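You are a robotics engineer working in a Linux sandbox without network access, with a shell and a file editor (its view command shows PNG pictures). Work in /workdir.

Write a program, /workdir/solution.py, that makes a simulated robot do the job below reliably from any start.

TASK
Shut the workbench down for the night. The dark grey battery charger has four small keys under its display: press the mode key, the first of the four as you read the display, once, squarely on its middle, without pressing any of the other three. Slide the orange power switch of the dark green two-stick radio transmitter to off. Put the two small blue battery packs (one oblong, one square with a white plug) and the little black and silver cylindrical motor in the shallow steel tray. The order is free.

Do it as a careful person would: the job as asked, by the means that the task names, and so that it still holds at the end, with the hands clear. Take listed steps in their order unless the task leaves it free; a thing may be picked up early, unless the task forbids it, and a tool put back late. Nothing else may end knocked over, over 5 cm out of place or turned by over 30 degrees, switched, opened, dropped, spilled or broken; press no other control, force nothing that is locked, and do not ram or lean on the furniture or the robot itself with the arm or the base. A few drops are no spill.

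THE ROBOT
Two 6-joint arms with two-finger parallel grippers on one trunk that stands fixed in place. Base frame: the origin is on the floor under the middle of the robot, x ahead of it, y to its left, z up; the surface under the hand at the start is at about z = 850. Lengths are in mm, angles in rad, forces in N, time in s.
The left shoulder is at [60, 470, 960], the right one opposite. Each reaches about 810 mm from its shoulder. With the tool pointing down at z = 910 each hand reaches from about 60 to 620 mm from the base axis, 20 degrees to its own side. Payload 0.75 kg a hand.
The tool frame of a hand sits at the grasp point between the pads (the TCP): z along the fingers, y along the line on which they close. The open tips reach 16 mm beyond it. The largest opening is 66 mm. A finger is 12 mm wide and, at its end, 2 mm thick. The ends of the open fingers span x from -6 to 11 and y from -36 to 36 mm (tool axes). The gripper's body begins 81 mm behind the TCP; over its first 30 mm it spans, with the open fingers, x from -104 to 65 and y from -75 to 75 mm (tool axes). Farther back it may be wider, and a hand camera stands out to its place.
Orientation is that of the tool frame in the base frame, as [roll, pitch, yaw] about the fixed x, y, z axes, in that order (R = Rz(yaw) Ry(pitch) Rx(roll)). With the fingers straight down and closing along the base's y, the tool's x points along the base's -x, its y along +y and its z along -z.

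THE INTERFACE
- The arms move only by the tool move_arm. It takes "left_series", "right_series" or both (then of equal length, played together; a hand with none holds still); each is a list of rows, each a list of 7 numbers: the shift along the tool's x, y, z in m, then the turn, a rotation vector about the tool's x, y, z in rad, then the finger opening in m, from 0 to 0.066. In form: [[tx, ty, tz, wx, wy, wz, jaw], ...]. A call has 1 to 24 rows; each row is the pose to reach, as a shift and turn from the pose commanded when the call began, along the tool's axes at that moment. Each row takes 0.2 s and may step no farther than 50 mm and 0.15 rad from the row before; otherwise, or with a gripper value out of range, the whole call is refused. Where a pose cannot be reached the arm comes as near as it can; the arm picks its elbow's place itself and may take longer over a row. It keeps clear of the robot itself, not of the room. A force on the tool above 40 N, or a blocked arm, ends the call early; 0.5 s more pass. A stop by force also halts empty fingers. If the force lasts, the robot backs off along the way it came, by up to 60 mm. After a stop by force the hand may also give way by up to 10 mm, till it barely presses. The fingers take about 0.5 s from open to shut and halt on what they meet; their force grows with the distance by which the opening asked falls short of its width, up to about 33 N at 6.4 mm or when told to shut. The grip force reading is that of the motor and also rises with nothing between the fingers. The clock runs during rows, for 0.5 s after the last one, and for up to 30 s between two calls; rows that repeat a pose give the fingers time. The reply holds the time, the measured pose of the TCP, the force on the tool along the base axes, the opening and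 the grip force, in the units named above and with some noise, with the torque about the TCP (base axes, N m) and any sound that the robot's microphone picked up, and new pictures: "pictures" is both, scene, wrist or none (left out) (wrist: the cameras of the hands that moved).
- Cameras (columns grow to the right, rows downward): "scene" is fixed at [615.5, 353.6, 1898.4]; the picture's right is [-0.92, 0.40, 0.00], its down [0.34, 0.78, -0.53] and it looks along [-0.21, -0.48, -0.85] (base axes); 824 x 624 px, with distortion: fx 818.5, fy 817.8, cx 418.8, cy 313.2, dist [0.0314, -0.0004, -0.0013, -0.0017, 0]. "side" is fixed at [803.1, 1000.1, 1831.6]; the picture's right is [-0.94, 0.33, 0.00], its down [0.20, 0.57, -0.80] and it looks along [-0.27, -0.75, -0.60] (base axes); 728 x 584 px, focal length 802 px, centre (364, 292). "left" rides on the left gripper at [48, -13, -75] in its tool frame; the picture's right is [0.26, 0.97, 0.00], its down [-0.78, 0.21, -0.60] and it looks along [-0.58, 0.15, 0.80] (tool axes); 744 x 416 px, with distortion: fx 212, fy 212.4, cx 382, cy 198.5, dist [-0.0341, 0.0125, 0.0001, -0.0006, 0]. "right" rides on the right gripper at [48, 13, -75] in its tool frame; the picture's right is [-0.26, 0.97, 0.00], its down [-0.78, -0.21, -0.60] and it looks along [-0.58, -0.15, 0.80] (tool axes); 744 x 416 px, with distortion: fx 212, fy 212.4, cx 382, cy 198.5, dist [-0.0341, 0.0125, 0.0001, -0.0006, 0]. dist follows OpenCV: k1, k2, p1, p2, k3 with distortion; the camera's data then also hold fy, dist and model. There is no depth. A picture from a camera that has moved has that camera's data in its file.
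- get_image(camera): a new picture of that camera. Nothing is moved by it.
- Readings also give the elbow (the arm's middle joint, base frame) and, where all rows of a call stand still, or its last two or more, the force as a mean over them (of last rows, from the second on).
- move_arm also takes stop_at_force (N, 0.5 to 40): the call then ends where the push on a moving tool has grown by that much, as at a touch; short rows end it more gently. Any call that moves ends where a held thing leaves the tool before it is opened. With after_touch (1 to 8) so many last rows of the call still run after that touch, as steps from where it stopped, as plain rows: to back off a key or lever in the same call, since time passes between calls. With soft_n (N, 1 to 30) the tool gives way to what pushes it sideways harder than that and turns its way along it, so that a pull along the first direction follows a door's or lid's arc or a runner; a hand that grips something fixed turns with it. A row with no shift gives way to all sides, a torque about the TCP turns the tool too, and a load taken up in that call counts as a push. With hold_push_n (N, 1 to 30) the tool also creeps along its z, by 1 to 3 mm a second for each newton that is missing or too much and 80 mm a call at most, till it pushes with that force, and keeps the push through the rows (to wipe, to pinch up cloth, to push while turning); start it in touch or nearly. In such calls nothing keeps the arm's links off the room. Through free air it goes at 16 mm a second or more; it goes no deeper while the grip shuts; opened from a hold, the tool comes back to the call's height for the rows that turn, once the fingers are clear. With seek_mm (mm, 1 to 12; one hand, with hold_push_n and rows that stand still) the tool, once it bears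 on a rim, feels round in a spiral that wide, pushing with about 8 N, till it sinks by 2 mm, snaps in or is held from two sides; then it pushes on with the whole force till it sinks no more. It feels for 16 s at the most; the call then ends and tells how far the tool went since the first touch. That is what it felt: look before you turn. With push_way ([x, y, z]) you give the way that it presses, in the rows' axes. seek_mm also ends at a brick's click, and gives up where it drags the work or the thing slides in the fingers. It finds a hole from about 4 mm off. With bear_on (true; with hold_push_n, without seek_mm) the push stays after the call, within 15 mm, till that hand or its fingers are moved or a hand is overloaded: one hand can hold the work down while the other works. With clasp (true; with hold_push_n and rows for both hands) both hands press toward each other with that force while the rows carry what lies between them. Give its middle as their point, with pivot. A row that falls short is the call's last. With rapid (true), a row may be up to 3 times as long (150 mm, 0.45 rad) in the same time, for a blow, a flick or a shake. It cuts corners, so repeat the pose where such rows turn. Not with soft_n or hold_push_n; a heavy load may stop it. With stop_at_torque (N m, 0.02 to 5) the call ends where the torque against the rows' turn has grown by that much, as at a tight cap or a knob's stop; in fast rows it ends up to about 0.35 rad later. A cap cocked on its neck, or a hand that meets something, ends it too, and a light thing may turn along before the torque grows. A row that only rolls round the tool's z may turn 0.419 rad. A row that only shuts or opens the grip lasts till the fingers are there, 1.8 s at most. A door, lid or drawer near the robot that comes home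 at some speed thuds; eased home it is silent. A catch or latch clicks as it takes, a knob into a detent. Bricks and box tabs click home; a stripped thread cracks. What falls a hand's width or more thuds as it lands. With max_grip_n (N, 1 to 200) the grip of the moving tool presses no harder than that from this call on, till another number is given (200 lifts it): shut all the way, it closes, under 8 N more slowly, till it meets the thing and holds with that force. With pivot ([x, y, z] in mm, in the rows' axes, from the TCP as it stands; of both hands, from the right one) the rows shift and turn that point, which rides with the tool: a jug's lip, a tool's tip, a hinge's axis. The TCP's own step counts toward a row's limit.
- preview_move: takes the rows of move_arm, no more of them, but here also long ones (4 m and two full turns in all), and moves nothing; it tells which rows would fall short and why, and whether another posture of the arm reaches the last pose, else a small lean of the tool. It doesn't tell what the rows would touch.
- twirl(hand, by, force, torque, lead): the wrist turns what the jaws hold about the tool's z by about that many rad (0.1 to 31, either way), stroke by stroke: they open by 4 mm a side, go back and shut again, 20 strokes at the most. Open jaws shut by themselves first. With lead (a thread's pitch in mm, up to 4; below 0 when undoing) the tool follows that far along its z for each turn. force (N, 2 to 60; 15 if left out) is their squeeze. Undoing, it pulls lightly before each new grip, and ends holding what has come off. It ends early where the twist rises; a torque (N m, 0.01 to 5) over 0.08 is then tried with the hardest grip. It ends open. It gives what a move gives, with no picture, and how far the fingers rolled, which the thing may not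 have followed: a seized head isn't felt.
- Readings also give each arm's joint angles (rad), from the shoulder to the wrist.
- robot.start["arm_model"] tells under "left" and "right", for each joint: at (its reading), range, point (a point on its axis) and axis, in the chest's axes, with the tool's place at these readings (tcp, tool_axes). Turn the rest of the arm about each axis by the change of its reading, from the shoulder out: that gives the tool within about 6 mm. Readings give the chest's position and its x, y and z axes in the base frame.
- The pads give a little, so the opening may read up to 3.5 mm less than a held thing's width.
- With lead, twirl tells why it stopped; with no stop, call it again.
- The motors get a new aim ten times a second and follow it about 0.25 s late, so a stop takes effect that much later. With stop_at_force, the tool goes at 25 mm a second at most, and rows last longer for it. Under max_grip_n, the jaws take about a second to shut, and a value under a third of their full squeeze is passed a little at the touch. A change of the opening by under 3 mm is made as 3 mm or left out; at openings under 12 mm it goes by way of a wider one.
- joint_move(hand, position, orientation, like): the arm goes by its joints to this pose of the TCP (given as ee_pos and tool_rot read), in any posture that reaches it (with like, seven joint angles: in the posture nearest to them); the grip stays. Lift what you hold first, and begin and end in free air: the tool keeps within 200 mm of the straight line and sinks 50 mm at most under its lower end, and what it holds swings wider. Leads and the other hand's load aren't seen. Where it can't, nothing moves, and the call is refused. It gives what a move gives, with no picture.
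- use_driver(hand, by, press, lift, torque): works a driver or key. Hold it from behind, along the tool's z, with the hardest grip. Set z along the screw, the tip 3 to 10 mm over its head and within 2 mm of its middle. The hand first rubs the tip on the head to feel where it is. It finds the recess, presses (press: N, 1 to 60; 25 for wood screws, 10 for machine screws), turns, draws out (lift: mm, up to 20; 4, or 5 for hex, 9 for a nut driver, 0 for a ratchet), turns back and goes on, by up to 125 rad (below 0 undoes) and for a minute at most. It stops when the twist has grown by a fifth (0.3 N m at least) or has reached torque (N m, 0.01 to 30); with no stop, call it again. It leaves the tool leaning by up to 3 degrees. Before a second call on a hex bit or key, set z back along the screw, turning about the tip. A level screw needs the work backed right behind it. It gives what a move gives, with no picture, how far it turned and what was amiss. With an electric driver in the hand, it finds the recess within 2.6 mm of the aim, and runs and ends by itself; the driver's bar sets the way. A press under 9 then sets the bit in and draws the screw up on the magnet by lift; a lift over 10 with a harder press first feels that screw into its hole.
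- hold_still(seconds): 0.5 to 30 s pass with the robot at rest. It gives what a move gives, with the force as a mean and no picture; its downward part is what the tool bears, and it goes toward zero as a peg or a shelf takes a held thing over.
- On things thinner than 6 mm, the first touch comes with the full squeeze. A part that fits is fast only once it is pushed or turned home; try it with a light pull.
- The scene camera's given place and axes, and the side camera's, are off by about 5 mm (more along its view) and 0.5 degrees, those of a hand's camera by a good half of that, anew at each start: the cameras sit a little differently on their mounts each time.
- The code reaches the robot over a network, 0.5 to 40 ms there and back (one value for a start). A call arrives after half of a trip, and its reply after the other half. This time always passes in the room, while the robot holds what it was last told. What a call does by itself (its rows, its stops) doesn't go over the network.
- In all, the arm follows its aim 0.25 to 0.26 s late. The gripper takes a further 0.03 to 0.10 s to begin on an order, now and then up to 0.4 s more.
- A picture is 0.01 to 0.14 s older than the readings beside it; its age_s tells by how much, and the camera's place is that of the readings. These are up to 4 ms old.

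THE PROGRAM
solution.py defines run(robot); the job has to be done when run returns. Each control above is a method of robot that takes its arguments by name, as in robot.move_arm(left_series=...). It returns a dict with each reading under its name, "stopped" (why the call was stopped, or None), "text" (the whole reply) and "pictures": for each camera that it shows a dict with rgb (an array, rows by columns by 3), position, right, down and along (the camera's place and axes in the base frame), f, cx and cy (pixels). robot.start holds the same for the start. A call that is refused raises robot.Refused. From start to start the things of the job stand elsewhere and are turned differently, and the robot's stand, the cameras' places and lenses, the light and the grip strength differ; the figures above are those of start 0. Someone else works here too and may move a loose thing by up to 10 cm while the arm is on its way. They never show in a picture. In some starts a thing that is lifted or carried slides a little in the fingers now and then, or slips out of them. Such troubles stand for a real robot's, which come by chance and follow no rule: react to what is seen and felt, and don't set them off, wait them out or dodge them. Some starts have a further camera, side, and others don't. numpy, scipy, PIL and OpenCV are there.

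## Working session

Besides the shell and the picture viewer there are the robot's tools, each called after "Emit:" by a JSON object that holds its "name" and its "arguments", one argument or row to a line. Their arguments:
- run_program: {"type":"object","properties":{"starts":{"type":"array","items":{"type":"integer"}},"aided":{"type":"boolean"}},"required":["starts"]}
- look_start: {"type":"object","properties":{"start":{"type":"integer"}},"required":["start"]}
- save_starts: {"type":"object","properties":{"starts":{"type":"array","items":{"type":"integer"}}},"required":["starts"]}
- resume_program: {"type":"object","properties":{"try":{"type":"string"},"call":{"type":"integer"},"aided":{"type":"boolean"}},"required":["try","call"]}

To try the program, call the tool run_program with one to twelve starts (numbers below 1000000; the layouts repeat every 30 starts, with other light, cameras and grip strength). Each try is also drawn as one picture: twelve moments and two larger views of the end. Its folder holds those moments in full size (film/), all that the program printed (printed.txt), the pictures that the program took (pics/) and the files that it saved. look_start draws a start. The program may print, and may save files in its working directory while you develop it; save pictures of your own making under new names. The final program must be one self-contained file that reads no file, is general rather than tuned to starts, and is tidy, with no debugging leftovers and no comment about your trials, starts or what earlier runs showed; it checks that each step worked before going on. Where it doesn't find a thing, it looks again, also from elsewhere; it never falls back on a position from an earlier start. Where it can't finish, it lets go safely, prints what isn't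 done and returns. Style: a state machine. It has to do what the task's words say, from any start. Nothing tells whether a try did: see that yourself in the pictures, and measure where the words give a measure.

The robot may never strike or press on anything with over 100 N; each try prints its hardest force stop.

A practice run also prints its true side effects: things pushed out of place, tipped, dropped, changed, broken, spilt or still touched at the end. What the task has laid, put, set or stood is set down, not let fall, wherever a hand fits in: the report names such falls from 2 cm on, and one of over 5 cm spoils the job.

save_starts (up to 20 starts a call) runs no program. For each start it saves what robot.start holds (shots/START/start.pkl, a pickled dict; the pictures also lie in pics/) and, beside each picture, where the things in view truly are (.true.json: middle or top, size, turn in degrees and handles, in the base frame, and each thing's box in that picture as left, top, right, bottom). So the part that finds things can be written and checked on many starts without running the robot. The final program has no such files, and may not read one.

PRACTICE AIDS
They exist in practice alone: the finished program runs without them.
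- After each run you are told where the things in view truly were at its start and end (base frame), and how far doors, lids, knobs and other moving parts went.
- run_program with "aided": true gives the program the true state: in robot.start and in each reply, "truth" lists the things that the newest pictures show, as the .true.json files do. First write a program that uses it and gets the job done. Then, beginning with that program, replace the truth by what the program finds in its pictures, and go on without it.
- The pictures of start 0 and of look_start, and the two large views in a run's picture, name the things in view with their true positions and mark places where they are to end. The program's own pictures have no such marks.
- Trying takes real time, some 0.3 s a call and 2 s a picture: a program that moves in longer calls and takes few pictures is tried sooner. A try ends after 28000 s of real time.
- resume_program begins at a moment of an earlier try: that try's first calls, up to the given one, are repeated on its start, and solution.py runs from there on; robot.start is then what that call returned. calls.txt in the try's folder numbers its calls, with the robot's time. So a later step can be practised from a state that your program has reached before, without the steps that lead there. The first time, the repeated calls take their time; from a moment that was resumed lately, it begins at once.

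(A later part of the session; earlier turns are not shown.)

Emit:
{"name": "run_program", "arguments": {
  "starts": [21,18,2],
  "aided": true
}}

```text
start 21: the program ran to its end; ended at 180 s after 51 calls; force stops 0; side effects: none; picture: runs/011_start21/film.png
truly, at the start (base frame, mm): charger mode key middle [759.0, -212.0, 883.0], slid to -0.0 (shut 0.0, open 1.0); radio power switch middle [498.0, 230.0, 892.0], slid to 10.0 (shut 0.0, open 10.0); flat battery pack middle [363.0, 24.0, 856.0], turned 5.0 degrees; steel parts tray top [512.0, 0.0, 852.0], turned -90.0 degrees; small battery pack middle [433.0, 54.0, 855.0], turned 123.0 degrees; brushless motor middle [488.0, -192.0, 858.0], turned 122.0 degrees; charger minus key middle [761.0, -230.0, 883.0], slid to -0.0 (shut 0.0, open 1.0); charger plus key middle [764.0, -248.0, 883.0], slid to -0.0 (shut 0.0, open 1.0); charger start key middle [766.0, -265.0, 883.0], slid to -0.0 (shut 0.0, open 1.0); steering stick middle [526.0, 184.0, 913.0], turned to 0.0 degrees (shut 0.0, open 25.0); radio transmitter middle [526.0, 230.0, 869.0], turned -90.0 degrees; throttle stick middle [526.0, 276.0, 913.0], turned to -0.0 degrees (shut 0.0, open 25.0); steel parts tray middle [512.0, 0.0, 860.0], turned -90.0 degrees; front left wheel middle [581.0, -382.0, 938.0], turned to -0.0 degrees (shut 0.0, open 360.0)
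truly, at the end (base frame, mm): charger mode key middle [759.0, -212.0, 883.0], slid to -0.0 (shut 0.0, open 1.0); radio power switch middle [498.0, 230.0, 892.0], slid to 10.0 (shut 0.0, open 10.0); flat battery pack middle [363.0, 24.0, 856.0], turned 5.0 degrees; steel parts tray top [512.0, 0.0, 852.0], turned -90.0 degrees; small battery pack middle [433.0, 54.0, 855.0], turned 123.0 degrees; brushless motor middle [488.0, -192.0, 858.0], turned 122.0 degrees; charger minus key middle [761.0, -230.0, 883.0], slid to -0.0 (shut 0.0, open 1.0); charger plus key middle [764.0, -248.0, 883.0], slid to -0.0 (shut 0.0, open 1.0); charger start key middle [766.0, -265.0, 883.0], slid to -0.0 (shut 0.0, open 1.0); front left wheel middle [581.0, -382.0, 938.0], turned to -0.0 degrees (shut 0.0, open 360.0); steering tie rod middle [566.0, -332.0, 957.0], turned to -0.0 degrees (shut 0.0, open 30.0); steering servo arm middle [573.0, -334.0, 962.0], turned to 0.0 degrees (shut 0.0, open 30.0); charge lead socket middle [594.0, -484.0, 857.0], turned 49.0 degrees
truly, parts that move: charger mode key slides from 0 (shut) to 1 (open) mm: -0 at the start, -0 to 0.9 on the way, -0 at the end; radio power switch slides from 0 (shut) to 10 (open) mm: 10 at the start, 10 to 10 on the way, 10 at the end; charger minus key slides from 0 (shut) to 1 (open) mm: -0 at the start, -0 to -0 on the way, -0 at the end; charger plus key slides from 0 (shut) to 1 (open) mm: -0 at the start, -0 to -0 on the way, -0 at the end; charger start key slides from 0 (shut) to 1 (open) mm: -0 at the start, -0 to -0 on the way, -0 at the end; steering stick turns from 0 (shut) to 25 (open) degrees: 0 at the start, 0 to 0 on the way, 0 at the end; throttle stick turns from 0 (shut) to 25 (open) degrees: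 -0 at the start, -0 to -0 on the way, -0 at the end; front left wheel turns from 0 (shut) to 360 (open) degrees: -0 at the start, -0 to -0 on the way, -0 at the end
[20] in tray {}
[22] panel [ 719.  -253.5  882.5] 66 0.02 294
[23] panel [ 733.2 -267.2  882.5] 49 0.02 316
[25] panel [ 761.8 -220.   882.5] 8 0.10 340
[26] panel [ 762.8 -220.5  882.5] 6 0.07 339
[26] press cost 83.01109678772242
[29] panel [ 759.4 -220.1  883.1] 8 0.20 166
[30] panel [ 760.8 -220.   882.5] 8 0.19 120
[32] aim [-1.   1.1  0.9]
[33] heard: click, click
[34] aim [-1.2 -2.7  3.7]
[36] aim [-0.2 -1.8  4. ]
[38] aim [1.2 1.2 3.5]
[40] aim [-0.4 -0.4  4.3]
[46] heard: click
[46] press 7 0 [ 0.4 -0.2 -0.1]
[47] alike 0.7349687
[51] The workbench is shut down.
[51] cpu 52

start 18: the program ran to its end; ended at 245 s after 73 calls; force stops 1, the hardest at 40 N; side effects: pack strap was changed; picture: runs/011_start18/film.png
truly, at the start (base frame, mm): charger mode key middle [809.0, -312.0, 883.0], slid to -0.0 (shut 0.0, open 1.0); radio power switch middle [456.0, 64.0, 892.0], slid to 10.0 (shut 0.0, open 10.0); flat battery pack middle [496.0, -271.0, 856.0], turned -15.0 degrees; steel parts tray top [470.0, -166.0, 852.0], turned -90.0 degrees; small battery pack middle [313.0, -83.0, 855.0], turned 179.0 degrees; brushless motor middle [369.0, -276.0, 858.0], turned -72.0 degrees; charger minus key middle [811.0, -330.0, 883.0], slid to -0.0 (shut 0.0, open 1.0); charger plus key middle [814.0, -348.0, 883.0], slid to -0.0 (shut 0.0, open 1.0); charger start key middle [816.0, -365.0, 883.0], slid to -0.0 (shut 0.0, open 1.0); steering stick middle [484.0, 18.0, 913.0], turned to 0.0 degrees (shut 0.0, open 25.0); throttle stick middle [484.0, 110.0, 913.0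], turned to -0.0 degrees (shut 0.0, open 25.0); radio transmitter middle [484.0, 64.0, 869.0], turned -90.0 degrees; steel parts tray middle [470.0, -166.0, 860.0], turned -90.0 degrees; cleaning brush middle [630.0, 134.0, 867.0], turned -10.0 degrees
truly, at the end (base frame, mm): charger mode key middle [809.0, -312.0, 883.0], slid to -0.0 (shut 0.0, open 1.0); radio power switch middle [456.0, 64.0, 892.0], slid to 10.0 (shut 0.0, open 10.0); flat battery pack middle [496.0, -271.0, 856.0], turned -15.0 degrees; steel parts tray top [470.0, -166.0, 852.0], turned -90.0 degrees; small battery pack middle [313.0, -83.0, 855.0], turned 179.0 degrees; brushless motor middle [369.0, -276.0, 858.0], turned -72.0 degrees; charger minus key middle [811.0, -330.0, 883.0], slid to -0.0 (shut 0.0, open 1.0); charger plus key middle [814.0, -348.0, 883.0], slid to -0.0 (shut 0.0, open 1.0); charger start key middle [816.0, -365.0, 883.0], slid to -0.0 (shut 0.0, open 1.0); battery charger middle [856.0, -332.0, 881.0], turned 154.0 degrees; rear right wheel middle [784.0, -379.0, 967.0], turned to -28.4 degrees (shut 0.0, open 360.0); crawler battery socket middle [731.0, -393.0, 948.0], turned 91.0 degrees; pack wire middle [879.0, -231.0, 884.0]; rear axle middle [786.0, -427.0, 944.0], turned to 10.1 degrees (shut 0.0, open 11.0); three-pin crimp housing middle [884.0, -241.0, 856.0], turned 63.0 degrees; pack wire middle [884.0, -229.0, 880.0]
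truly, parts that move: charger mode key slides from 0 (shut) to 1 (open) mm: -0 at the start, -0 to -0 on the way, -0 at the end; radio power switch slides from 0 (shut) to 10 (open) mm: 10 at the start, 10 to 10 on the way, 10 at the end; charger minus key slides from 0 (shut) to 1 (open) mm: -0 at the start, -0 to -0 on the way, -0 at the end; charger plus key slides from 0 (shut) to 1 (open) mm: -0 at the start, -0 to -0 on the way, -0 at the end; charger start key slides from 0 (shut) to 1 (open) mm: -0 at the start, -0 to -0 on the way, -0 at the end; steering stick turns from 0 (shut) to 25 (open) degrees: 0 at the start, 0 to 0 on the way, 0 at the end; throttle stick turns from 0 (shut) to 25 (open) degrees: -0 at the start, -0 to -0 on the way, -0 at the end; steering tie rod turns from 0 (shut) to 30 (open) degrees: -0 at the start, -0 to -0 on the way, -0 at the end
[20] in tray {}
[21] panel [ 813.8 -304.8  882.5] 11 0.10 328
[22] panel [ 813.8 -304.8  882.5] 10 0.12 328
[23] panel [ 814.  -304.8  882.5] 10 0.19 269
[24] panel [ 814.2 -304.5  882.5] 11 0.15 291
[24] press cost 139.01676519605155
[26] panel [ 814.2 -305.6  884. ] 9 0.25 178
[27] panel [ 815.7 -305.9  882.4] 8 0.29 138
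[29] STOP stopped in row 5 (right hand): the force on the tool passed its limit at 40 N (the readings are from after the stop); the commanded pose is now the measured one
[30] key: stopped in row 5 (right hand): the force on the tool passed its limit at 40 N (the readings are from after the stop); the commanded pose is now the measured one
[33] panel [ 815.4 -305.4  882.4] 10 0.11 321
[34] panel [ 815.4 -305.4  882.4] 8 0.28 200
[35] panel [ 814.7 -304.9  882.4] 9 0.25 225
[36] panel [ 815.9 -305.2  882.4] 8 0.14 292
[36] press cost 129.29466237107198
[39] panel [ 814.4 -305.7  884.6] 9 0.25 166
[40] panel [ 815.  -305.8  883.8] 8 0.30 132
[42] aim [-0.   2.3  5. ]
[44] aim [ 0.8 -0.8  4.7]
[46] aim [1.5 2.4 6.2]
[48] aim [1.9 1.5 5.1]
[50] aim [0.3 1.4 5.6]
[52] aim [1.1 0.8 5.8]
[52] key: the fingertips don't come to rest over the key
[55] panel [ 815.3 -305.6  883.8] 8 0.10 327
[56] panel [ 814.5 -305.1  883.8] 8 0.23 215
[57] panel [ 813.5 -304.8  883.8] 8 0.24 229
[58] panel [ 814.  -304.8  883.8] 10 0.16 247
[58] press cost 125.61507747405354
[60] panel [ 815.5 -305.6  883.8] 8 0.25 177
[61] panel [ 814.8 -305.6  883.8] 9 0.27 132
[63] aim [-0.1 -1.2  6.1]
[65] aim [2.6 0.5 5.6]
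[67] aim [ 1.3 -0.5  6.3]
[69] aim [0.3 0.8 7.2]
[71] aim [0.4 2.9 6. ]
[73] aim [ 2.2 -1.1  7. ]
[73] key: the fingertips don't come to rest over the key
[73] Traceback (most recent call last):
  File "solution.py", line 1468, in run
    try: j.run()
         ~~~~~^^
  File "solution.py", line 1073, in run
    state = state()
  File "solution.py", line 1461, in g
    if STATE['n']>MAXREC: raise KeyError('dev abort')
                          ^^^^^^^^^^^^^^^^^^^^^^^^^^^
KeyError: 'dev abort'

[73] cpu 82

start 2: the program ran to its end; ended at 154 s after 46 calls; force stops 0; side effects: none; picture: runs/011_start2/film.png
truly, at the start (base frame, mm): charger mode key middle [758.0, -262.0, 883.0], slid to -0.0 (shut 0.0, open 1.0); radio power switch middle [406.0, 2.0, 892.0], slid to 10.0 (shut 0.0, open 10.0); flat battery pack middle [323.0, -234.0, 856.0], turned -21.0 degrees; steel parts tray top [420.0, -228.0, 852.0], turned -90.0 degrees; small battery pack middle [262.0, -201.0, 855.0], turned 31.0 degrees; brushless motor middle [526.0, -359.0, 858.0], turned 15.0 degrees; charger minus key middle [761.0, -280.0, 883.0], slid to -0.0 (shut 0.0, open 1.0); charger plus key middle [764.0, -298.0, 883.0], slid to -0.0 (shut 0.0, open 1.0); charger start key middle [766.0, -316.0, 883.0], slid to -0.0 (shut 0.0, open 1.0); steering tie rod middle [566.0, -383.0, 957.0], turned to -0.0 degrees (shut 0.0, open 30.0); front right wheel middle [581.0, -330.0, 966.0], turned to -0.0 degrees (shut 0.0, open 360.0); right steering knuckle middle [581.0, -341.0, 963.0], turned to 0.0 degrees (shut 0.0, open 28.0); steel parts tray middle [420.0, -228.0, 860.0], turned -90.0 degrees; left steering knuckle middle [581.0, -422.0, 941.0], turned to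 0.0 degrees (shut 0.0, open 28.0); front left wheel middle [581.0, -432.0, 938.0], turned to -0.0 degrees (shut 0.0, open 360.0); cream pack balance plug middle [656.0, -326.0, 988.0], turned -35.0 degrees
truly, at the end (base frame, mm): charger mode key middle [758.0, -262.0, 883.0], slid to -0.0 (shut 0.0, open 1.0); radio power switch middle [406.0, 2.0, 892.0], slid to 10.0 (shut 0.0, open 10.0); flat battery pack middle [323.0, -234.0, 856.0], turned -21.0 degrees; steel parts tray top [420.0, -228.0, 852.0], turned -90.0 degrees; small battery pack middle [262.0, -201.0, 855.0], turned 31.0 degrees; brushless motor middle [526.0, -359.0, 858.0], turned 15.0 degrees; charger minus key middle [761.0, -280.0, 883.0], slid to -0.0 (shut 0.0, open 1.0); charger plus key middle [764.0, -298.0, 883.0], slid to -0.0 (shut 0.0, open 1.0); charger start key middle [766.0, -316.0, 883.0], slid to -0.0 (shut 0.0, open 1.0); front left wheel middle [581.0, -432.0, 938.0], turned to -0.0 degrees (shut 0.0, open 360.0); steering tie rod middle [566.0, -383.0, 957.0], turned to -0.0 degrees (shut 0.0, open 30.0); left steering knuckle middle [581.0, -422.0, 941.0], turned to 0.0 degrees (shut 0.0, open 28.0); steering servo arm middle [573.0, -384.0, 962.0], turned to 0.0 degrees (shut 0.0, open 30.0); charge lead socket middle [594.0, -534.0, 857.0], turned 49.0 degrees
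truly, parts that move: charger mode key slides from 0 (shut) to 1 (open) mm: -0 at the start, -0 to 0.8 on the way, -0 at the end; radio power switch slides from 0 (shut) to 10 (open) mm: 10 at the start, 10 to 10 on the way, 10 at the end; charger minus key slides from 0 (shut) to 1 (open) mm: -0 at the start, -0 to -0 on the way, -0 at the end; charger plus key slides from 0 (shut) to 1 (open) mm: -0 at the start, -0 to -0 on the way, -0 at the end; charger start key slides from 0 (shut) to 1 (open) mm: -0 at the start, -0 to -0 on the way, -0 at the end; steering tie rod turns from 0 (shut) to 30 (open) degrees: -0 at the start, -0 to -0 on the way, -0 at the end; front right wheel turns from 0 (shut) to 360 (open) degrees: -0 at the start, -0 to -0 on the way, -0 at the end; right steering knuckle turns from 0 (shut) to 28 (open) degrees: 0 at the start, 0 to 0 on the way, 0 at the end
[20] in tray {}
[21] panel [ 766.  -258.8  882.5] 10 0.11 318
[22] panel [ 765.8 -259.5  882.5] 9 0.26 200
[23] panel [ 764.8 -259.   882.5] 8 0.25 204
[24] panel [ 764.  -259.   882.5] 10 0.22 219
[24] press cost 92.59127125748769
[26] panel [ 766.2 -259.2  880.9] 8 0.25 177
[27] panel [ 765.3 -259.4  881.7] 9 0.27 115
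[29] aim [-0.8 -1.9  3.5]
[30] heard: click, click
[31] aim [1.1 0.1 3.6]
[33] aim [0.7 1.  3.7]
[34] heard: click
[35] aim [-0.4 -0.4  3.3]
[40] heard: click
[40] press 6 0 [ 0.3 -0.3  0.3]
[41] heard: click
[41] alike 0.39804223
[46] The workbench is shut down.
[46] cpu 51
```

```bash
cd /workdir; ls; ls dev; wc -l dev/p*.py dev/tail.py; cat dev/mk
```

```text
dev
pics
runs
shots
solution.py
start0
base2.py
c1.py
ev.py
ex3.py
gap.py
k1.py
k2.py
k3.py
lib.py
m1.py
m2.py
m3.py
m4.py
m5.py
m6.py
m7.py
mk
model.py
n1.py
n10.py
n2.py
n3.py
n4.py
n5.py
n6.py
n7.py
n8.py
n9.py
old
out
p1_geom.py
p2_cam.py
p3_arm.py
p4_find.py
p5_plan.py
p6_job.py
reg.py
rp.py
sheet.py
t4.py
t5.py
t6.py
tail.py
x1.py
  134 dev/p1_geom.py
  307 dev/p2_cam.py
  202 dev/p3_arm.py
  200 dev/p4_find.py
  192 dev/p5_plan.py
  400 dev/p6_job.py
   37 dev/tail.py
 1472 total
#!/bin/sh
cd /workdir/dev; cat p[1-6]_*.py tail.py > ../solution.py; python -c "import ast;ast.parse(open('/workdir/solution.py').read())"
```

```bash
cd /workdir/dev; cat p1_geom.py p2_cam.py
```

```text
"""Shuts the workbench down: packs and motor into the tray, transmitter off, charger mode key pressed.

Lengths are in mm and angles in rad, in the base frame. The arms are soft and their readings are some degrees
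off, so the program first calibrates them on the bench top's mottling and then works from the hand cameras.
"""
from dataclasses import dataclass
from functools import lru_cache

import cv2
import numpy as np
from scipy import ndimage
from scipy.optimize import least_squares
from scipy.spatial.transform import Rotation

BENCH_Z = 850.0
UP = np.array([0.0, 0.0, 1.0])
OPEN = 66.0
TIP = 16.0
deg = np.radians


class Trouble(Exception):
    """A step did not work out."""


# ---------------------------------------------------------------------------------------------- geometry

def turn(axis, angle):
    """Rotation matrices about x, y or z (axis 0, 1, 2), for any array of angles."""
    angle = np.asarray(angle, float)
    a, b = (axis + 1) % 3, (axis + 2) % 3
    R = np.zeros(angle.shape + (3, 3))
    R[..., axis, axis] = 1
    R[..., a, a] = R[..., b, b] = np.cos(angle)
    R[..., b, a], R[..., a, b] = np.sin(angle), -np.sin(angle)
    return R


def flipped(R):
    return np.swapaxes(R, -1, -2)


def unit(v):
    return v / np.linalg.norm(v, axis=-1, keepdims=True)


def wrap(angle, period=2 * np.pi):
    return (angle + period / 2) % period - period / 2


def short_of(wanted, have):
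    return np.maximum(0, wanted - have)


def angle_between(ways, way):
    """In degrees."""
    return np.degrees(np.arccos(np.clip(unit(ways) @ unit(way), -1, 1)))


def squared_up(axes):
    """The rotation matrix whose columns are nearest to the three given axes."""
    u, _, vt = np.linalg.svd(np.array(axes, float).T)
    return u @ vt


def combinations(*values):
    return [v.ravel() for v in np.meshgrid(*values, indexing="ij")]


def tool_frame(heading, lean, roll):
    """Tool axes that lean from straight down toward a heading, and are then rolled about the fingers."""
    return turn(2, heading) @ turn(1, np.pi - np.asarray(lean)) @ turn(2, roll)


def block(middle, size):
    """The corners of a box."""
    return np.array(middle, float) + np.stack(combinations(*[[-s / 2, s / 2] for s in size]), 1)


def box_surface(middle, size, pitch):
    grid = np.stack(combinations(*[np.linspace(-s / 2, s / 2, int(s / pitch) + 2) for s in size]), 1)
    return grid[np.isclose(np.abs(grid), np.array(size) / 2).any(1)] + middle


class Chain:
    """Kinematics of one arm: waist, shoulder, elbow and a roll-pitch-roll wrist, zero when stretched along x."""

    def __init__(self, model, chest):
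        used = [0, 1, 3, 4, 5, 6]
        points = np.array(model["point"])[used] + chest
        tcp = np.array(model["tcp"]) + chest
        self.shoulder = points[1]
        self.upper, self.fore, self.hand = np.linalg.norm(np.diff([*points[[1, 2, 4]], tcp], axis=0), axis=1)
        angles = self.inverse(squared_up(model["tool_axes"]), tcp)
        sense = np.sign((self.joint_axes(angles)[0] * np.array(model["axis"])[used]).sum(1))
        ends = angles + sense * (np.array(model["range"])[used].T - np.array(model["at"])[used])
        self.low, self.high = ends.min(0), ends.max(0)

    def links(self, q):
        """Elbow, wrist, tool axes and TCP."""
        upper = turn(2, q[..., 0]) @ turn(1, q[..., 1])
        fore = upper @ turn(1, q[..., 2])
        R = fore @ turn(0, q[..., 3]) @ turn(1, q[..., 4]) @ turn(0, q[..., 5]) @ turn(1, np.pi / 2)
        elbow = self.shoulder + self.upper * upper[..., 0]
        wrist = elbow + self.fore * fore[..., 0]
        return elbow, wrist, R, wrist + self.hand * R[..., 2]

    def forward(self, q):
        return self.links(q)[2:]

    def inverse(self, R, tcp):
        """Joint angles with the elbow up; NaN where the pose is out of reach."""
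        d = tcp - self.hand * R[..., 2] - self.shoulder
        cosine = ((d ** 2).sum(-1) - self.upper ** 2 - self.fore ** 2) / (2 * self.upper * self.fore)
        bend = np.arccos(np.where(np.abs(cosine) <= 1, cosine, np.nan))
        waist = np.arctan2(d[..., 1], d[..., 0])
        pitch = (-np.arctan2(d[..., 2], np.hypot(d[..., 0], d[..., 1]))
                 - np.arctan2(self.fore * np.sin(bend), self.upper + self.fore * np.cos(bend)))
        M = flipped(turn(2, waist) @ turn(1, pitch + bend)) @ R @ turn(1, -np.pi / 2)
        return np.stack([waist, pitch, bend, np.arctan2(M[..., 1, 0], -M[..., 2, 0]),
                         np.arccos(np.clip(M[..., 0, 0], -1, 1)), np.arctan2(M[..., 0, 1], M[..., 0, 2])], -1)

    def joint_axes(self, q):
        """Each joint's axis, and a point on it."""
        elbow, wrist, R, _ = self.links(q)
        side = turn(2, q[0])[:, 1]
        across = (turn(2, q[0]) @ turn(1, q[1] + q[2]) @ turn(0, q[3]))[:, 1]
        axes = np.array([UP, side, side, unit(wrist - elbow), across, R[:, 2]])
        return axes, np.array([self.shoulder, self.shoulder, elbow, wrist, wrist, wrist])

    def levers(self, q, point):
        """How a point that rides on the hand moves with each joint (6 x 3)."""
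        axes, origins = self.joint_axes(q)
        return np.cross(axes, point - origins)


# ---------------------------------------------------------------------------------------------- the hand

# Height along the tool's z, least and greatest x, and thickness of a finger.
FINGER_SECTIONS = np.array([(16, -2.5, 8.5, 1.5), (0, -8, 12, 8), (-25, -18, 18, 17), (-40, -27, 29, 27),
                            (-55, -27, 29, 27), (-74, -19, 19, 27)], float)
# Middle and size of the boxes that hold the gripper's body.
BODY_BOXES = [((0, 0, -86), (38, 150, 26)), ((0, 0, -97), (66, 110, 4)), ((-3, 0, -117), (52, 48, 40)),
              ((-78, 0, -120), (52, 44, 42)), ((-42, 0, -127), (30, 22, 20)), ((0, 0, -176), (40, 52, 80)),
              ((54, 0, -82), (20, 46, 20))]
BODY = np.vstack([box_surface(*box, pitch=20) for box in BODY_BOXES])
PAD = np.array([3, 0, TIP])


def finger_points(opening, side, z=np.linspace(-74, TIP, 13)):
    """Points on one finger's outline in tool axes."""
    back, front, thick = (np.interp(-z, -FINGER_SECTIONS[:, 0], FINGER_SECTIONS[:, k]) for k in (1, 2, 3))
    return np.vstack([np.c_[back + a * (front - back), side * (opening / 2 + b * thick), z]
                      for a in (0, 0.5, 1) for b in (0, 1)])


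def hand_points(opening, lowest=TIP):
    """Points on the whole hand, down to a given height along the fingers."""
    return np.vstack([BODY, *(finger_points(opening, side, np.linspace(-74, lowest, 7)) for side in (1, -1))])


def tip_points(opening):
    return np.vstack([finger_points(opening, side, np.linspace(-20, TIP, 7)) for side in (1, -1)])


# ---------------------------------------------------------------------------------------------- pictures

def grown(mask, radius):
    kernel = cv2.getStructuringElement(cv2.MORPH_ELLIPSE, (2 * abs(radius) + 1,) * 2)
    return (cv2.dilate if radius > 0 else cv2.erode)(mask.astype(np.uint8), kernel) > 0


def blur(image, sigma):
    return cv2.GaussianBlur(np.asarray(image, np.float32), (0, 0), sigma)


def sample(image, pixels):
    """Image values at a two-dimensional array of pixel places; zero outside the image."""
    return cv2.remap(np.asarray(image, np.float32), pixels.astype(np.float32), None, cv2.INTER_LINEAR)


class View:
    """A hand camera's picture with its colour classes, placed by the arm's present calibration."""

    def __init__(self, arm, picture):
        self.arm, self.angles = arm, arm.read
        self.rgb = np.asarray(picture["rgb"])
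        self.focal = np.array([picture["f"], picture.get("fy", picture["f"])])
        self.middle = np.array([picture["cx"], picture["cy"]])
        self.distortion = np.array(picture.get("dist", np.zeros(5)), float)
        self.place()
        self.clear = ~grown(self.own_hand(arm.opening), 3)
        red, green, warm, cool = self.colours()
        self.bench = (warm > 0.27) & (warm < 1.15) & (np.abs(cool + 0.02) < 0.16) & (red > 3.4)
        self.mat = (warm < -0.25) & (cool > 0) & (cool < -0.55 * warm) & (green > 4.1)

    def colours(self):
        """The logarithms of red and green, and by how much those of red and of blue exceed that of green."""
        red, green, blue = np.log(blur(self.rgb, 0.7) + 4).transpose(2, 0, 1)
        return red, green, red - green, blue - green

    @lru_cache(maxsize=16)
    def cues(self):
        """Pictures that are about 0.5 where a certain kind of surface shows, and less elsewhere."""
        red, green, warm, cool = self.colours()
        bright = np.maximum(red, green)
        around = np.log(cv2.medianBlur(self.rgb, 15) + np.float32(4))
        on_grey = grown((np.ptp(around, axis=2) < 0.22) & (around[..., 1] < 4.95), -1)
        tint = (warm - around[..., 0] + around[..., 1]) * on_grey
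        colour = blur(self.rgb[..., 0], 0.7) - blur(self.rgb[..., 1], 0.7)
        usual = np.subtract(*cv2.medianBlur(self.rgb, 61).astype(np.float32).transpose(2, 0, 1)[:2])
        faded = np.clip(1.3 - 1.5 * np.abs(colour) / np.maximum(np.abs(usual), 35), 0, 1)
        cues = {"ground": (self.bench | self.mat) - 0.5,
                "blue": ((cool > 0.3) & (cool > -0.9 * warm)) - 0.5,
                "steel": ((np.abs(cool) < 0.3) & (np.abs(warm) < 0.27)) - 0.5,
                "metal": faded * (np.abs(cool) < 0.3) * np.where(bright < 5.1, 1, 0.5) - 0.5,
                "red": np.clip(2 * warm, 0, 1) - 0.5,
                "orange": ((warm > 0.45) & (cool < -0.2) & (red > 4.6)) - 0.5,
                "pale": np.clip(np.minimum(red, green) - 4.55, -0.5, 0.5),
                "grey": on_grey - 0.5,
                "print": np.clip(bright - around[..., :2].max(2), -0.1, 0.6) * on_grey,
                "red print": np.clip(4 * tint, -0.3, 0.6),
                "green print": np.clip(-4 * tint, -0.3, 0.6)}
        return {name: cue.astype(np.float16) for name, cue in cues.items()}

    def place(self):
        self.axes, self.position = self.arm.camera_pose(self.angles, self.arm.error)

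    def own_hand(self, opening):
        R, tcp = self.arm.chain.forward(self.angles + self.arm.error[:6])
        mask = np.zeros(self.rgb.shape[:2], np.uint8)
        for side in (1, -1):
            local = (finger_points(opening, side) @ R.T + tcp - self.position) @ self.axes
            outline = self.to_pixels(local[local[:, 2] > 5]).clip(-3000, 3000)
            cv2.fillConvexPoly(mask, cv2.convexHull(outline.astype(np.int32)), 1)
        return mask

    def to_pixels(self, local):
        x, y = local[..., 0] / local[..., 2], local[..., 1] / local[..., 2]
        k1, k2, p1, p2, k3 = self.distortion
        r2 = x * x + y * y
        gain = 1 + r2 * (k1 + r2 * (k2 + r2 * k3))
        return np.stack([x * gain + 2 * p1 * x * y + p2 * (r2 + 2 * x * x),
                         y * gain + 2 * p2 * x * y + p1 * (r2 + 2 * y * y)], -1) * self.focal + self.middle

    def project(self, points):
        """Pixel places of points; those far outside the field of view fall off the picture."""
        local = (points - self.position) @ self.axes
        outside = np.hypot(local[..., 0], local[..., 1]) > 2.4 * local[..., 2]
        local[outside] = UP
        pixels = self.to_pixels(local)
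        pixels[outside] = -50
        return pixels

    def sharpness(self, points):
        """How large level patches at these places show, compared with one right under the camera at 200 mm."""
        way = self.position - points
        return np.maximum(way[..., 2], 0) / np.linalg.norm(way, axis=-1) ** 3 * 200 ** 2

    def sees(self, points):
        """Which of a list of points are in the picture and not behind the fingers."""
        return sample(self.clear, self.project(np.atleast_2d(points))[None])[0] > 0.99


# ---------------------------------------------------------------------------------------------- calibration

class Calibration:
    """Finds each arm's joint offsets and camera seat, so that all its views of the bench's mottling agree."""

    SPREAD = np.r_[deg([1.2, 0.4, 0.4, 3, 3, 3, 0.3, 0.3, 0.3]), 2.5, 2.5, 2.5]
    CELL, PATCH = 1.5, 14
    PLANE = np.stack([*np.meshgrid(np.arange(200, 640, CELL), np.arange(-680, 680, CELL))], -1)
    PLANE = np.concatenate([PLANE, np.full_like(PLANE[..., :1], BENCH_Z)], -1)

    def __init__(self, arms):
        self.arms, self.views, self.textures, self.pairs = arms, [], [], []

    def add(self, view, search):
        """Takes in a new view; tells how many patches tie it to the earlier ones."""
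        self.views.append(view)
        self.textures.append(self.texture(view))
        ties = self.tie(len(self.views) - 1, search)
        if ties:
            self.solve()
            self.textures[-1] = self.texture(view)
            if search > 10:
                self.textures = [self.texture(v) for v in self.views]
        return ties

    def polish(self):
        """Matches all views afresh, now that they nearly agree; tells the mean mismatch in rad."""
        self.textures = [self.texture(v) for v in self.views]
        self.pairs = []
        for index in range(len(self.views)):
            self.tie(index, 6)
        return self.solve() if self.pairs else np.inf

    def texture(self, view):
        """The mottling as seen from above, evened out in contrast, and where it is known."""
        height = view.position[2] - BENCH_Z
        pixels = view.project(self.PLANE)
        known = sample(grown(view.bench & view.clear, -3), pixels) > 0.99
        known &= np.linalg.norm(self.PLANE - view.position, axis=-1) < 2.6 * height
        linear = view.rgb.astype(np.float32) ** 2.2
        pigment = np.log(np.maximum(linear[..., 0] - linear[..., 1], 50))
        flat = sample(blur(pigment, max(0.8, 130 / height)), pixels)

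        def mean(image, sigma):
            return blur(image * known, sigma) / np.maximum(blur(known, sigma), 1e-3)

        detail = (mean(flat, 1) - mean(flat, 4)) * known
        return detail / (np.sqrt(mean(detail ** 2, 6)) + 2e-3), known

    def tie(self, index, search):
        known = self.textures[index][1]
        overlap = [(known & other[1]).sum() for other in self.textures[:index]]
        ties = 0
        for other in np.argsort(overlap)[::-1][:4]:
            found = self.match(self.textures[index], self.textures[other], search)
            if len(found):
                found = found[np.linspace(0, len(found) - 1, min(len(found), 30)).astype(int)]
                rays = [unit((self.PLANE[0, 0] + np.c_[cells * self.CELL, np.zeros(len(cells))] - view.position)
                             @ view.axes) for cells, view in ((found[:, :2], self.views[index]),
                                                              (found[:, 2:], self.views[other]))]
                self.pairs.append((np.tile([index, other], (len(found), 1)), np.stack(rays, 1)))
                ties += len(found)
        return ties

    def match(self, first, second, search):
        """Cells of the first texture and the places where they show in the second."""
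        half, size = self.PATCH, 2 * self.PATCH + 1
        share = [cv2.blur(known.astype(np.float32), (size, size)) for _, known in (first, second)]
        spots = np.argwhere(((share[0] > 0.8) & (share[1] > 0.6))[half:-half:12, half:-half:12]) * 12 + half
        padded, found = np.pad(second[0], search), []
        for r, c in spots[::len(spots) // 150 + 1]:
            score = cv2.matchTemplate(padded[r - half:r + half + 1 + 2 * search, c - half:c + half + 1 + 2 * search],
                                      first[0][r - half:r + half + 1, c - half:c + half + 1], cv2.TM_CCORR) / size ** 2
            _, best, _, (i, j) = cv2.minMaxLoc(score)
            if best > 0.35 and 0 < min(i, j) and max(i, j) < 2 * search:
                di, dj = (0.5 * (a - b) / min(a - 2 * best + b, -1e-6)
                          for a, b in (score[j, [i - 1, i + 1]], score[[j - 1, j + 1], i]))
                found.append((c, r, c + i + di - search, r + j + dj - search))
        found = np.array(found).reshape(-1, 4)
        if len(found) >= 10:
            _, agree = cv2.findHomography(found[:, :2], found[:, 2:], cv2.RANSAC, 1.0)
            if agree is not None and agree.sum() >= max(10, 0.25 * len(found)):
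                return found[agree.ravel() > 0]
        return found[:0]

    def solve(self):
        which, rays = (np.concatenate(part) for part in zip(*self.pairs))
        angles = np.array([view.angles for view in self.views])
        owned = [np.array([view.arm is arm for view in self.views]) for arm in self.arms]

        def mismatch(scaled):
            axes, position = np.zeros((len(angles), 3, 3)), np.zeros((len(angles), 3))
            for arm, own, error in zip(self.arms, owned, scaled.reshape(len(self.arms), -1) * self.SPREAD):
                axes[own], position[own] = arm.camera_pose(angles[own], error)
            way, origin = np.einsum("nkij,nkj->nki", axes[which], rays), position[which]
            reach = (BENCH_Z - origin[..., 2]) / np.minimum(way[..., 2], -0.05)
            hit = origin + way * reach[..., None]
            return (hit[:, 0, :2] - hit[:, 1, :2]) / reach.mean(1, keepdims=True)

        def residual(scaled):
            miss = mismatch(scaled).ravel() / 0.003
            return np.r_[miss / (1 + miss ** 2) ** 0.25, scaled]

        fit = least_squares(residual, np.ravel([arm.error / self.SPREAD for arm in self.arms]),
                            method="lm", ftol=1e-4, diff_step=None)
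        for arm, error in zip(self.arms, fit.x.reshape(len(self.arms), -1) * self.SPREAD):
            arm.error = error
        for view in self.views:
            view.place()
        return np.median(np.linalg.norm(mismatch(fit.x), axis=1))


# ---------------------------------------------------------------------------------------------- free space

class Room:
    """What stands on the bench: the space through which no view has seen the bare bench or the mat."""

    CELL, CEILING = 5.0, BENCH_Z + 215
    CORNER = np.array([232.5, -647.5, BENCH_Z + 7.5])
    SHAPE = (128, 240, 42)

    def __init__(self):
        self.cells = (np.indices(self.SHAPE).transpose(1, 2, 3, 0) * self.CELL + self.CORNER).astype(np.float32)
        self.free = np.zeros(self.SHAPE, bool)
        self.hidden = np.zeros(self.SHAPE, np.uint8)
        self.solid = self.field = None
        self.things = {}

    def carve(self, view):
        ground = grown(grown(view.bench | view.mat, -2), 1)
        left = ~self.free
        u, v = np.rint(view.project(self.cells[left])).astype(int).T
        inside = (u >= 0) & (u < ground.shape[1]) & (v >= 0) & (v < ground.shape[0])
        u, v = u * inside, v * inside
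        seen = inside & view.clear[v, u]
        self.free[left] = seen & ground[v, u]
        self.hidden[left] += seen

    def note(self, name, fit, boxes):
        """Puts a recognised thing's own boxes in the place of its rough hull."""
        self.things[name] = fit, np.array(boxes, float)
        low, high = (extreme(np.vstack([block(*box) for box in boxes]), axis=0) for extreme in (np.min, np.max))
        top = high[2] + (high - low)[:2].min()
        own = fit.to_own(self.cells)
        self.free |= ((own > low - 12) & (own < np.r_[high[:2], top] + 12)).all(-1)

    def open_cone(self, apex, toward):
        """Frees the space over a spot that was seen from a certain place."""
        along = (self.cells - apex) @ unit(toward - apex)
        self.free |= (along > -10) & (((self.cells - apex) ** 2).sum(-1) - along ** 2 < 38 ** 2)

    def update(self):
        parts, _ = ndimage.label(~self.free & (self.hidden >= 3), np.ones((3, 3, 3)))
        real = np.union1d(parts[..., 0], np.flatnonzero(np.bincount(parts.ravel()) > 400))
        self.solid = np.isin(parts, real[real > 0])
        depth = np.where(self.solid, 0.5 - ndimage.distance_transform_cdt(self.solid),
                         ndimage.distance_transform_edt(~self.solid) - 0.5)
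        self.field = depth.astype(np.float32) * self.CELL

    def distance(self, points, ignore=None):
        """How far points are from the nearest thing; before the first look, from the height the hands start at."""
        if self.field is None:
            return points[..., 2] - self.CEILING
        flat = points.reshape(-1, 3)
        index = (flat - self.CORNER) / self.CELL
        inside = np.clip(index, 0, np.array(self.SHAPE) - 1)
        gap = ndimage.map_coordinates(self.field, inside.T, order=1)
        beyond = np.linalg.norm(index - inside, axis=-1) * self.CELL
        gap = np.where(beyond > 0, np.hypot(np.maximum(gap, 0), beyond), gap)
        low = np.flatnonzero(flat[:, 2] < BENCH_Z + 110)
        for name, (fit, boxes) in self.things.items():
            if name != ignore:
                near = low[np.abs(flat[low, :2] - fit.position[:2]).max(1, initial=0) < boxes[:, 1].max() / 2 + 70]
                out = np.abs(fit.to_own(flat[near])[:, None] - boxes[:, 0]) - boxes[:, 1] / 2
                signed = np.linalg.norm(np.maximum(out, 0), axis=-1) + np.minimum(out.max(-1), 0)
                gap[near] = np.minimum(gap[near], signed.min(1))
        return gap.reshape(points.shape[:-1])
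```

```bash
cd /workdir/dev; cat p3_arm.py
```

```text
# ---------------------------------------------------------------------------------------------- motion

class Stopped(Trouble):
    """The robot ended a move early."""


class Friction:
    """Learns how far each joint comes to rest from its command, by posture and by the way it last turned."""

    SAG = np.array([0, 0.010, 0.005, 0, 0, 0])
    BAND = np.array([0.003, 0.018, 0.010, 0.004, 0.004, 0.005])

    def __init__(self):
        self.seen = []

    def note(self, q, way, lag):
        self.seen = self.seen[-79:] + [(q, way, lag)]

    def lag(self, q, way):
        """Reading less command, for rows of joint angles and of the ways (1 or -1) that the joints turn."""
        lag = self.SAG - self.BAND * way
        if not self.seen:
            return lag
        old_q, old_way, old_lag = map(np.array, zip(*self.seen))
        age = np.arange(len(old_q), 0, -1.0)
        all_q, all_way, all_age = np.r_[old_q, q], np.r_[old_way, way], np.r_[age, np.zeros(len(q))]
        apart = (((all_q[:, None] - old_q) * [0.5, 1, 1, 1, 0.7, 0.4]) ** 2).sum(-1)
        alike = 1 + 0.5 * np.exp(-apart) + 0.08 * np.exp(-10 * apart - np.abs(all_age[:, None] - age) / 3)
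        for j in range(6):
            used = np.flatnonzero(old_way[:, j])
            kernel = alike[:, used] * (1 + all_way[:, j, None] * old_way[used, j])
            surprise = old_lag[used, j] - self.SAG[j] + self.BAND[j] * old_way[used, j]
            lag[:, j] += kernel[len(old_q):] @ np.linalg.solve(kernel[used] + 0.05 * np.eye(len(used)), surprise)
        return lag


class Arm:
    """One arm, moved in calibrated joint angles with the joints' friction allowed for."""

    def __init__(self, robot, side, room):
        self.robot, self.side, self.room = robot, side, room
        self.chain = Chain(robot.start["arm_model"][side], np.round(robot.start["chest position"]))
        self.friction = Friction()
        self.error = np.zeros(12)
        self.take(robot.start)
        self.sent, self.jaw = self.read, self.opening
        R, tcp = self.chain.forward(self.read)
        camera = robot.start["pictures"][side]
        self.seat_axes = R.T @ squared_up([camera[k] for k in ("right", "down", "along")])
        self.seat = R.T @ (np.array(camera["position"]) - tcp)

    def take(self, reply):
        self.reply, self.opening = reply, reply[self.side + "_opening"]
        R = Rotation.from_euler("xyz", reply[self.side + "_tool_rot"]).as_matrix()
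        self.read = self.chain.inverse(R, np.array(reply[self.side + "_ee_pos"]))

    @property
    def q(self):
        return self.read + self.error[:6]

    def point(self, on_tool):
        R, tcp = self.chain.forward(self.q)
        return tcp + R @ on_tool

    def camera_pose(self, angles, error):
        R, tcp = self.chain.forward(angles + error[:6])
        return R @ cv2.Rodrigues(error[6:9])[0] @ self.seat_axes, tcp + R @ (self.seat + error[9:])

    def posture(self, R, tcp):
        """Joint angles for poses of the tool; NaN where the arm would be strained."""
        q = self.chain.inverse(R, tcp)
        read = q - self.error[:6]
        good = ((read > self.chain.low + 0.07) & (read < self.chain.high - 0.07)).all(-1)
        good &= (read[..., 2] > 0.36) & (read[..., 2] < 2.5) & (np.abs(read[..., 3]) < 1.5) & (read[..., 4] > 0.22)
        return np.where(good[..., None], q, np.nan)

    def gaps(self, q, points, ignore=None):
        """How far the given points of the hand, and points of the forearm, are from the bench and what is on it."""
        elbow, wrist, R, tcp = self.chain.links(q)
        hand = points @ flipped(R) + tcp[..., None, :]
        forearm = elbow[..., None, :] + np.linspace(0, 1, 21)[:, None] * (wrist - elbow)[..., None, :]
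        return np.concatenate([np.minimum(self.room.distance(hand, ignore), hand[..., 2] - BENCH_Z),
                               self.room.distance(forearm) - 26], axis=-1)

    def clearance(self, q, points, ignore=None):
        return self.gaps(q, points, ignore).min(-1)

    def crowding(self, q, points, ignore=None):
        """A cost that grows with every point that comes near something; about the worst shortfall from 25 mm."""
        return np.cbrt((short_of(25, self.gaps(q, points, ignore)) ** 3).sum(-1))

    def anchor(self):
        """Gives the arm an absolute command, so that the rows that follow start from a known one."""
        R, tcp = self.chain.forward(self.read)
        self.sent = self.read
        self.take(self.robot.joint_move(hand=self.side, position=tcp.tolist(),
                                        orientation=Rotation.from_matrix(R).as_euler("xyz").tolist(),
                                        like=list(map(float, self.reply[self.side + "_joint angles"]))))

    def strides(self, path, pace):
        """The length of each step of a path, in rows."""
        R, tcp = self.chain.forward(path)
        turned = Rotation.from_matrix(flipped(R[:-1]) @ R[1:]).magnitude()
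        return np.maximum(np.linalg.norm(np.diff(tcp, axis=0), axis=1) / pace, turned / 0.145)

    def send(self, commands, **options):
        """Plays commanded joint angles, one row each."""
        commands = np.vstack([self.sent, commands])
        while (long := np.flatnonzero(self.strides(commands, 48) > 1)).size:
            commands = np.insert(commands, long + 1, (commands[long] + commands[long + 1]) / 2, axis=0)
        pictures = options.pop("pictures", "none")
        for first in range(1, len(commands), 24):
            batch = commands[first:first + 24]
            (R0, tcp0), (R, tcp) = self.chain.forward(self.sent), self.chain.forward(batch)
            rows = np.c_[(tcp - tcp0) @ R0 / 1000, Rotation.from_matrix(R0.T @ R).as_rotvec(),
                         np.full(len(batch), min(self.jaw, OPEN) / 1000)]
            self.take(self.robot.move_arm(**{self.side + "_series": rows.tolist()}, **options,
                                          pictures=pictures if first + 24 >= len(commands) else "none"))
            self.sent = batch[-1]
            if self.reply["stopped"]:
                why = self.reply["stopped"]
                self.anchor()
                raise Stopped(why)

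    def commands(self, path, pace):
        """Rows for a close-spaced path of joint angles, at most pace mm apart, and the way each joint turns last."""
        path = np.vstack([self.q, path])
        length = np.r_[0, np.cumsum(self.strides(path, pace) + 1e-9)]
        speed = np.ones(int(length[-1] * 1.04) + 2)
        speed[0], speed[-1] = 0.6, 0.35
        marks = np.r_[0, np.cumsum(speed)] / speed.sum() * length[-1]
        rows = np.stack([np.interp(marks, length, joint) for joint in path.T], 1)
        way = np.zeros_like(rows)
        for k, step in enumerate(np.diff(rows, axis=0)):
            way[k + 1] = np.where(np.abs(step) > 1e-4, np.sign(step), way[k])
        way = way[1:] * (np.ptp(rows, axis=0) > 0.001)
        return np.where(way == 0, self.sent, rows[1:] - self.error[:6] - self.friction.lag(rows[1:], way)), way[-1]

    def follow(self, path, pace=40.0, free=True, **options):
        """Moves along a path; a move that ends in free air teaches the friction model."""
        commands, way = self.commands(path, pace)
        self.send(np.vstack([commands, commands[-1]]), **options)
        if free:
            self.friction.note(self.q, way, self.read - self.sent)

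    def travel(self, goal, **options):
        """Goes to a posture by the least crowded of some paths that rise and swing aside at either end."""
        points = hand_points(max(self.jaw, self.opening))

        def leg(start, end):
            path = np.linspace(start, end, int(np.abs((end - start) * [1, 1, 0.7, 0.3, 0.3, 0.2]).max() / 0.015) + 2)[1:]
            return path, (self.crowding(path, points) ** 3).sum() + 3 * len(path)

        detours = np.array([(0, 0), (0, 0.12), (0, 0.28), (0, 0.45), (0.1, 0.15), (-0.1, 0.15), (0.16, 0.3), (-0.16, 0.3)])
        detours = np.pad(detours * [1, -1], ((0, 0), (0, 4)))
        outs, ins = [leg(self.q, self.q + by) for by in detours], [leg(goal + by, goal) for by in detours]
        best, lowest = None, np.inf
        for a, b in sorted(np.ndindex(len(outs), len(ins)), key=lambda pair: outs[pair[0]][1] + ins[pair[1]][1]):
            if outs[a][1] + ins[b][1] < lowest:
                legs = outs[a], leg(self.q + detours[a], goal + detours[b]), ins[b]
                if (cost := sum(part[1] for part in legs)) < lowest:
                    best, lowest = np.vstack([part[0] for part in legs]), cost
        self.follow(best, pace=40 if self.clearance(best, points).min() > 20 else 20, **options)

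    def straight(self, R, tcp):
        """The path on which the TCP goes straight to a place while the tool turns evenly to the given axes."""
        R0, start = self.chain.forward(self.q)
        share = np.linspace(0, 1, 25)[1:, None]
        axes = R0 @ Rotation.from_rotvec(share * Rotation.from_matrix(R0.T @ R).as_rotvec()).as_matrix()
        path = self.chain.inverse(axes, start + share * (tcp - start))
        if np.isnan(path).any() or np.abs(np.diff(path, axis=0)).max() > 0.5:
            raise Trouble("a straight move is out of reach")
        return path

    def line(self, R, tcp, pace, **options):
        self.follow(self.straight(R, tcp), pace, **options)

    def home_in(self, R, tcp, tolerance, pace=10.0, tries=3, **options):
        """Goes straight to a pose, and corrects till the fingertips are within the tolerance."""
        for _ in range(tries):
            self.line(R, tcp, pace, **options)
            miss = np.linalg.norm(self.point(PAD) - tcp - R @ PAD)
            if miss < tolerance:
                break
        return miss

    def shift(self, by, pace=20.0, **options):
        R, tcp = self.chain.forward(self.q)
        self.line(R, tcp + by, pace, **options)

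    def grip(self, opening, **options):
        self.jaw = opening
        self.send(np.tile(self.sent, (4, 1)), **options)

    def view(self):
        """The picture that came with the last move, or else a new one."""
        pictures = self.reply.get("pictures") or {}
        if self.side not in pictures:
            pictures = self.robot.get_image(camera=self.side)["pictures"]
        return View(self, pictures[self.side])
```

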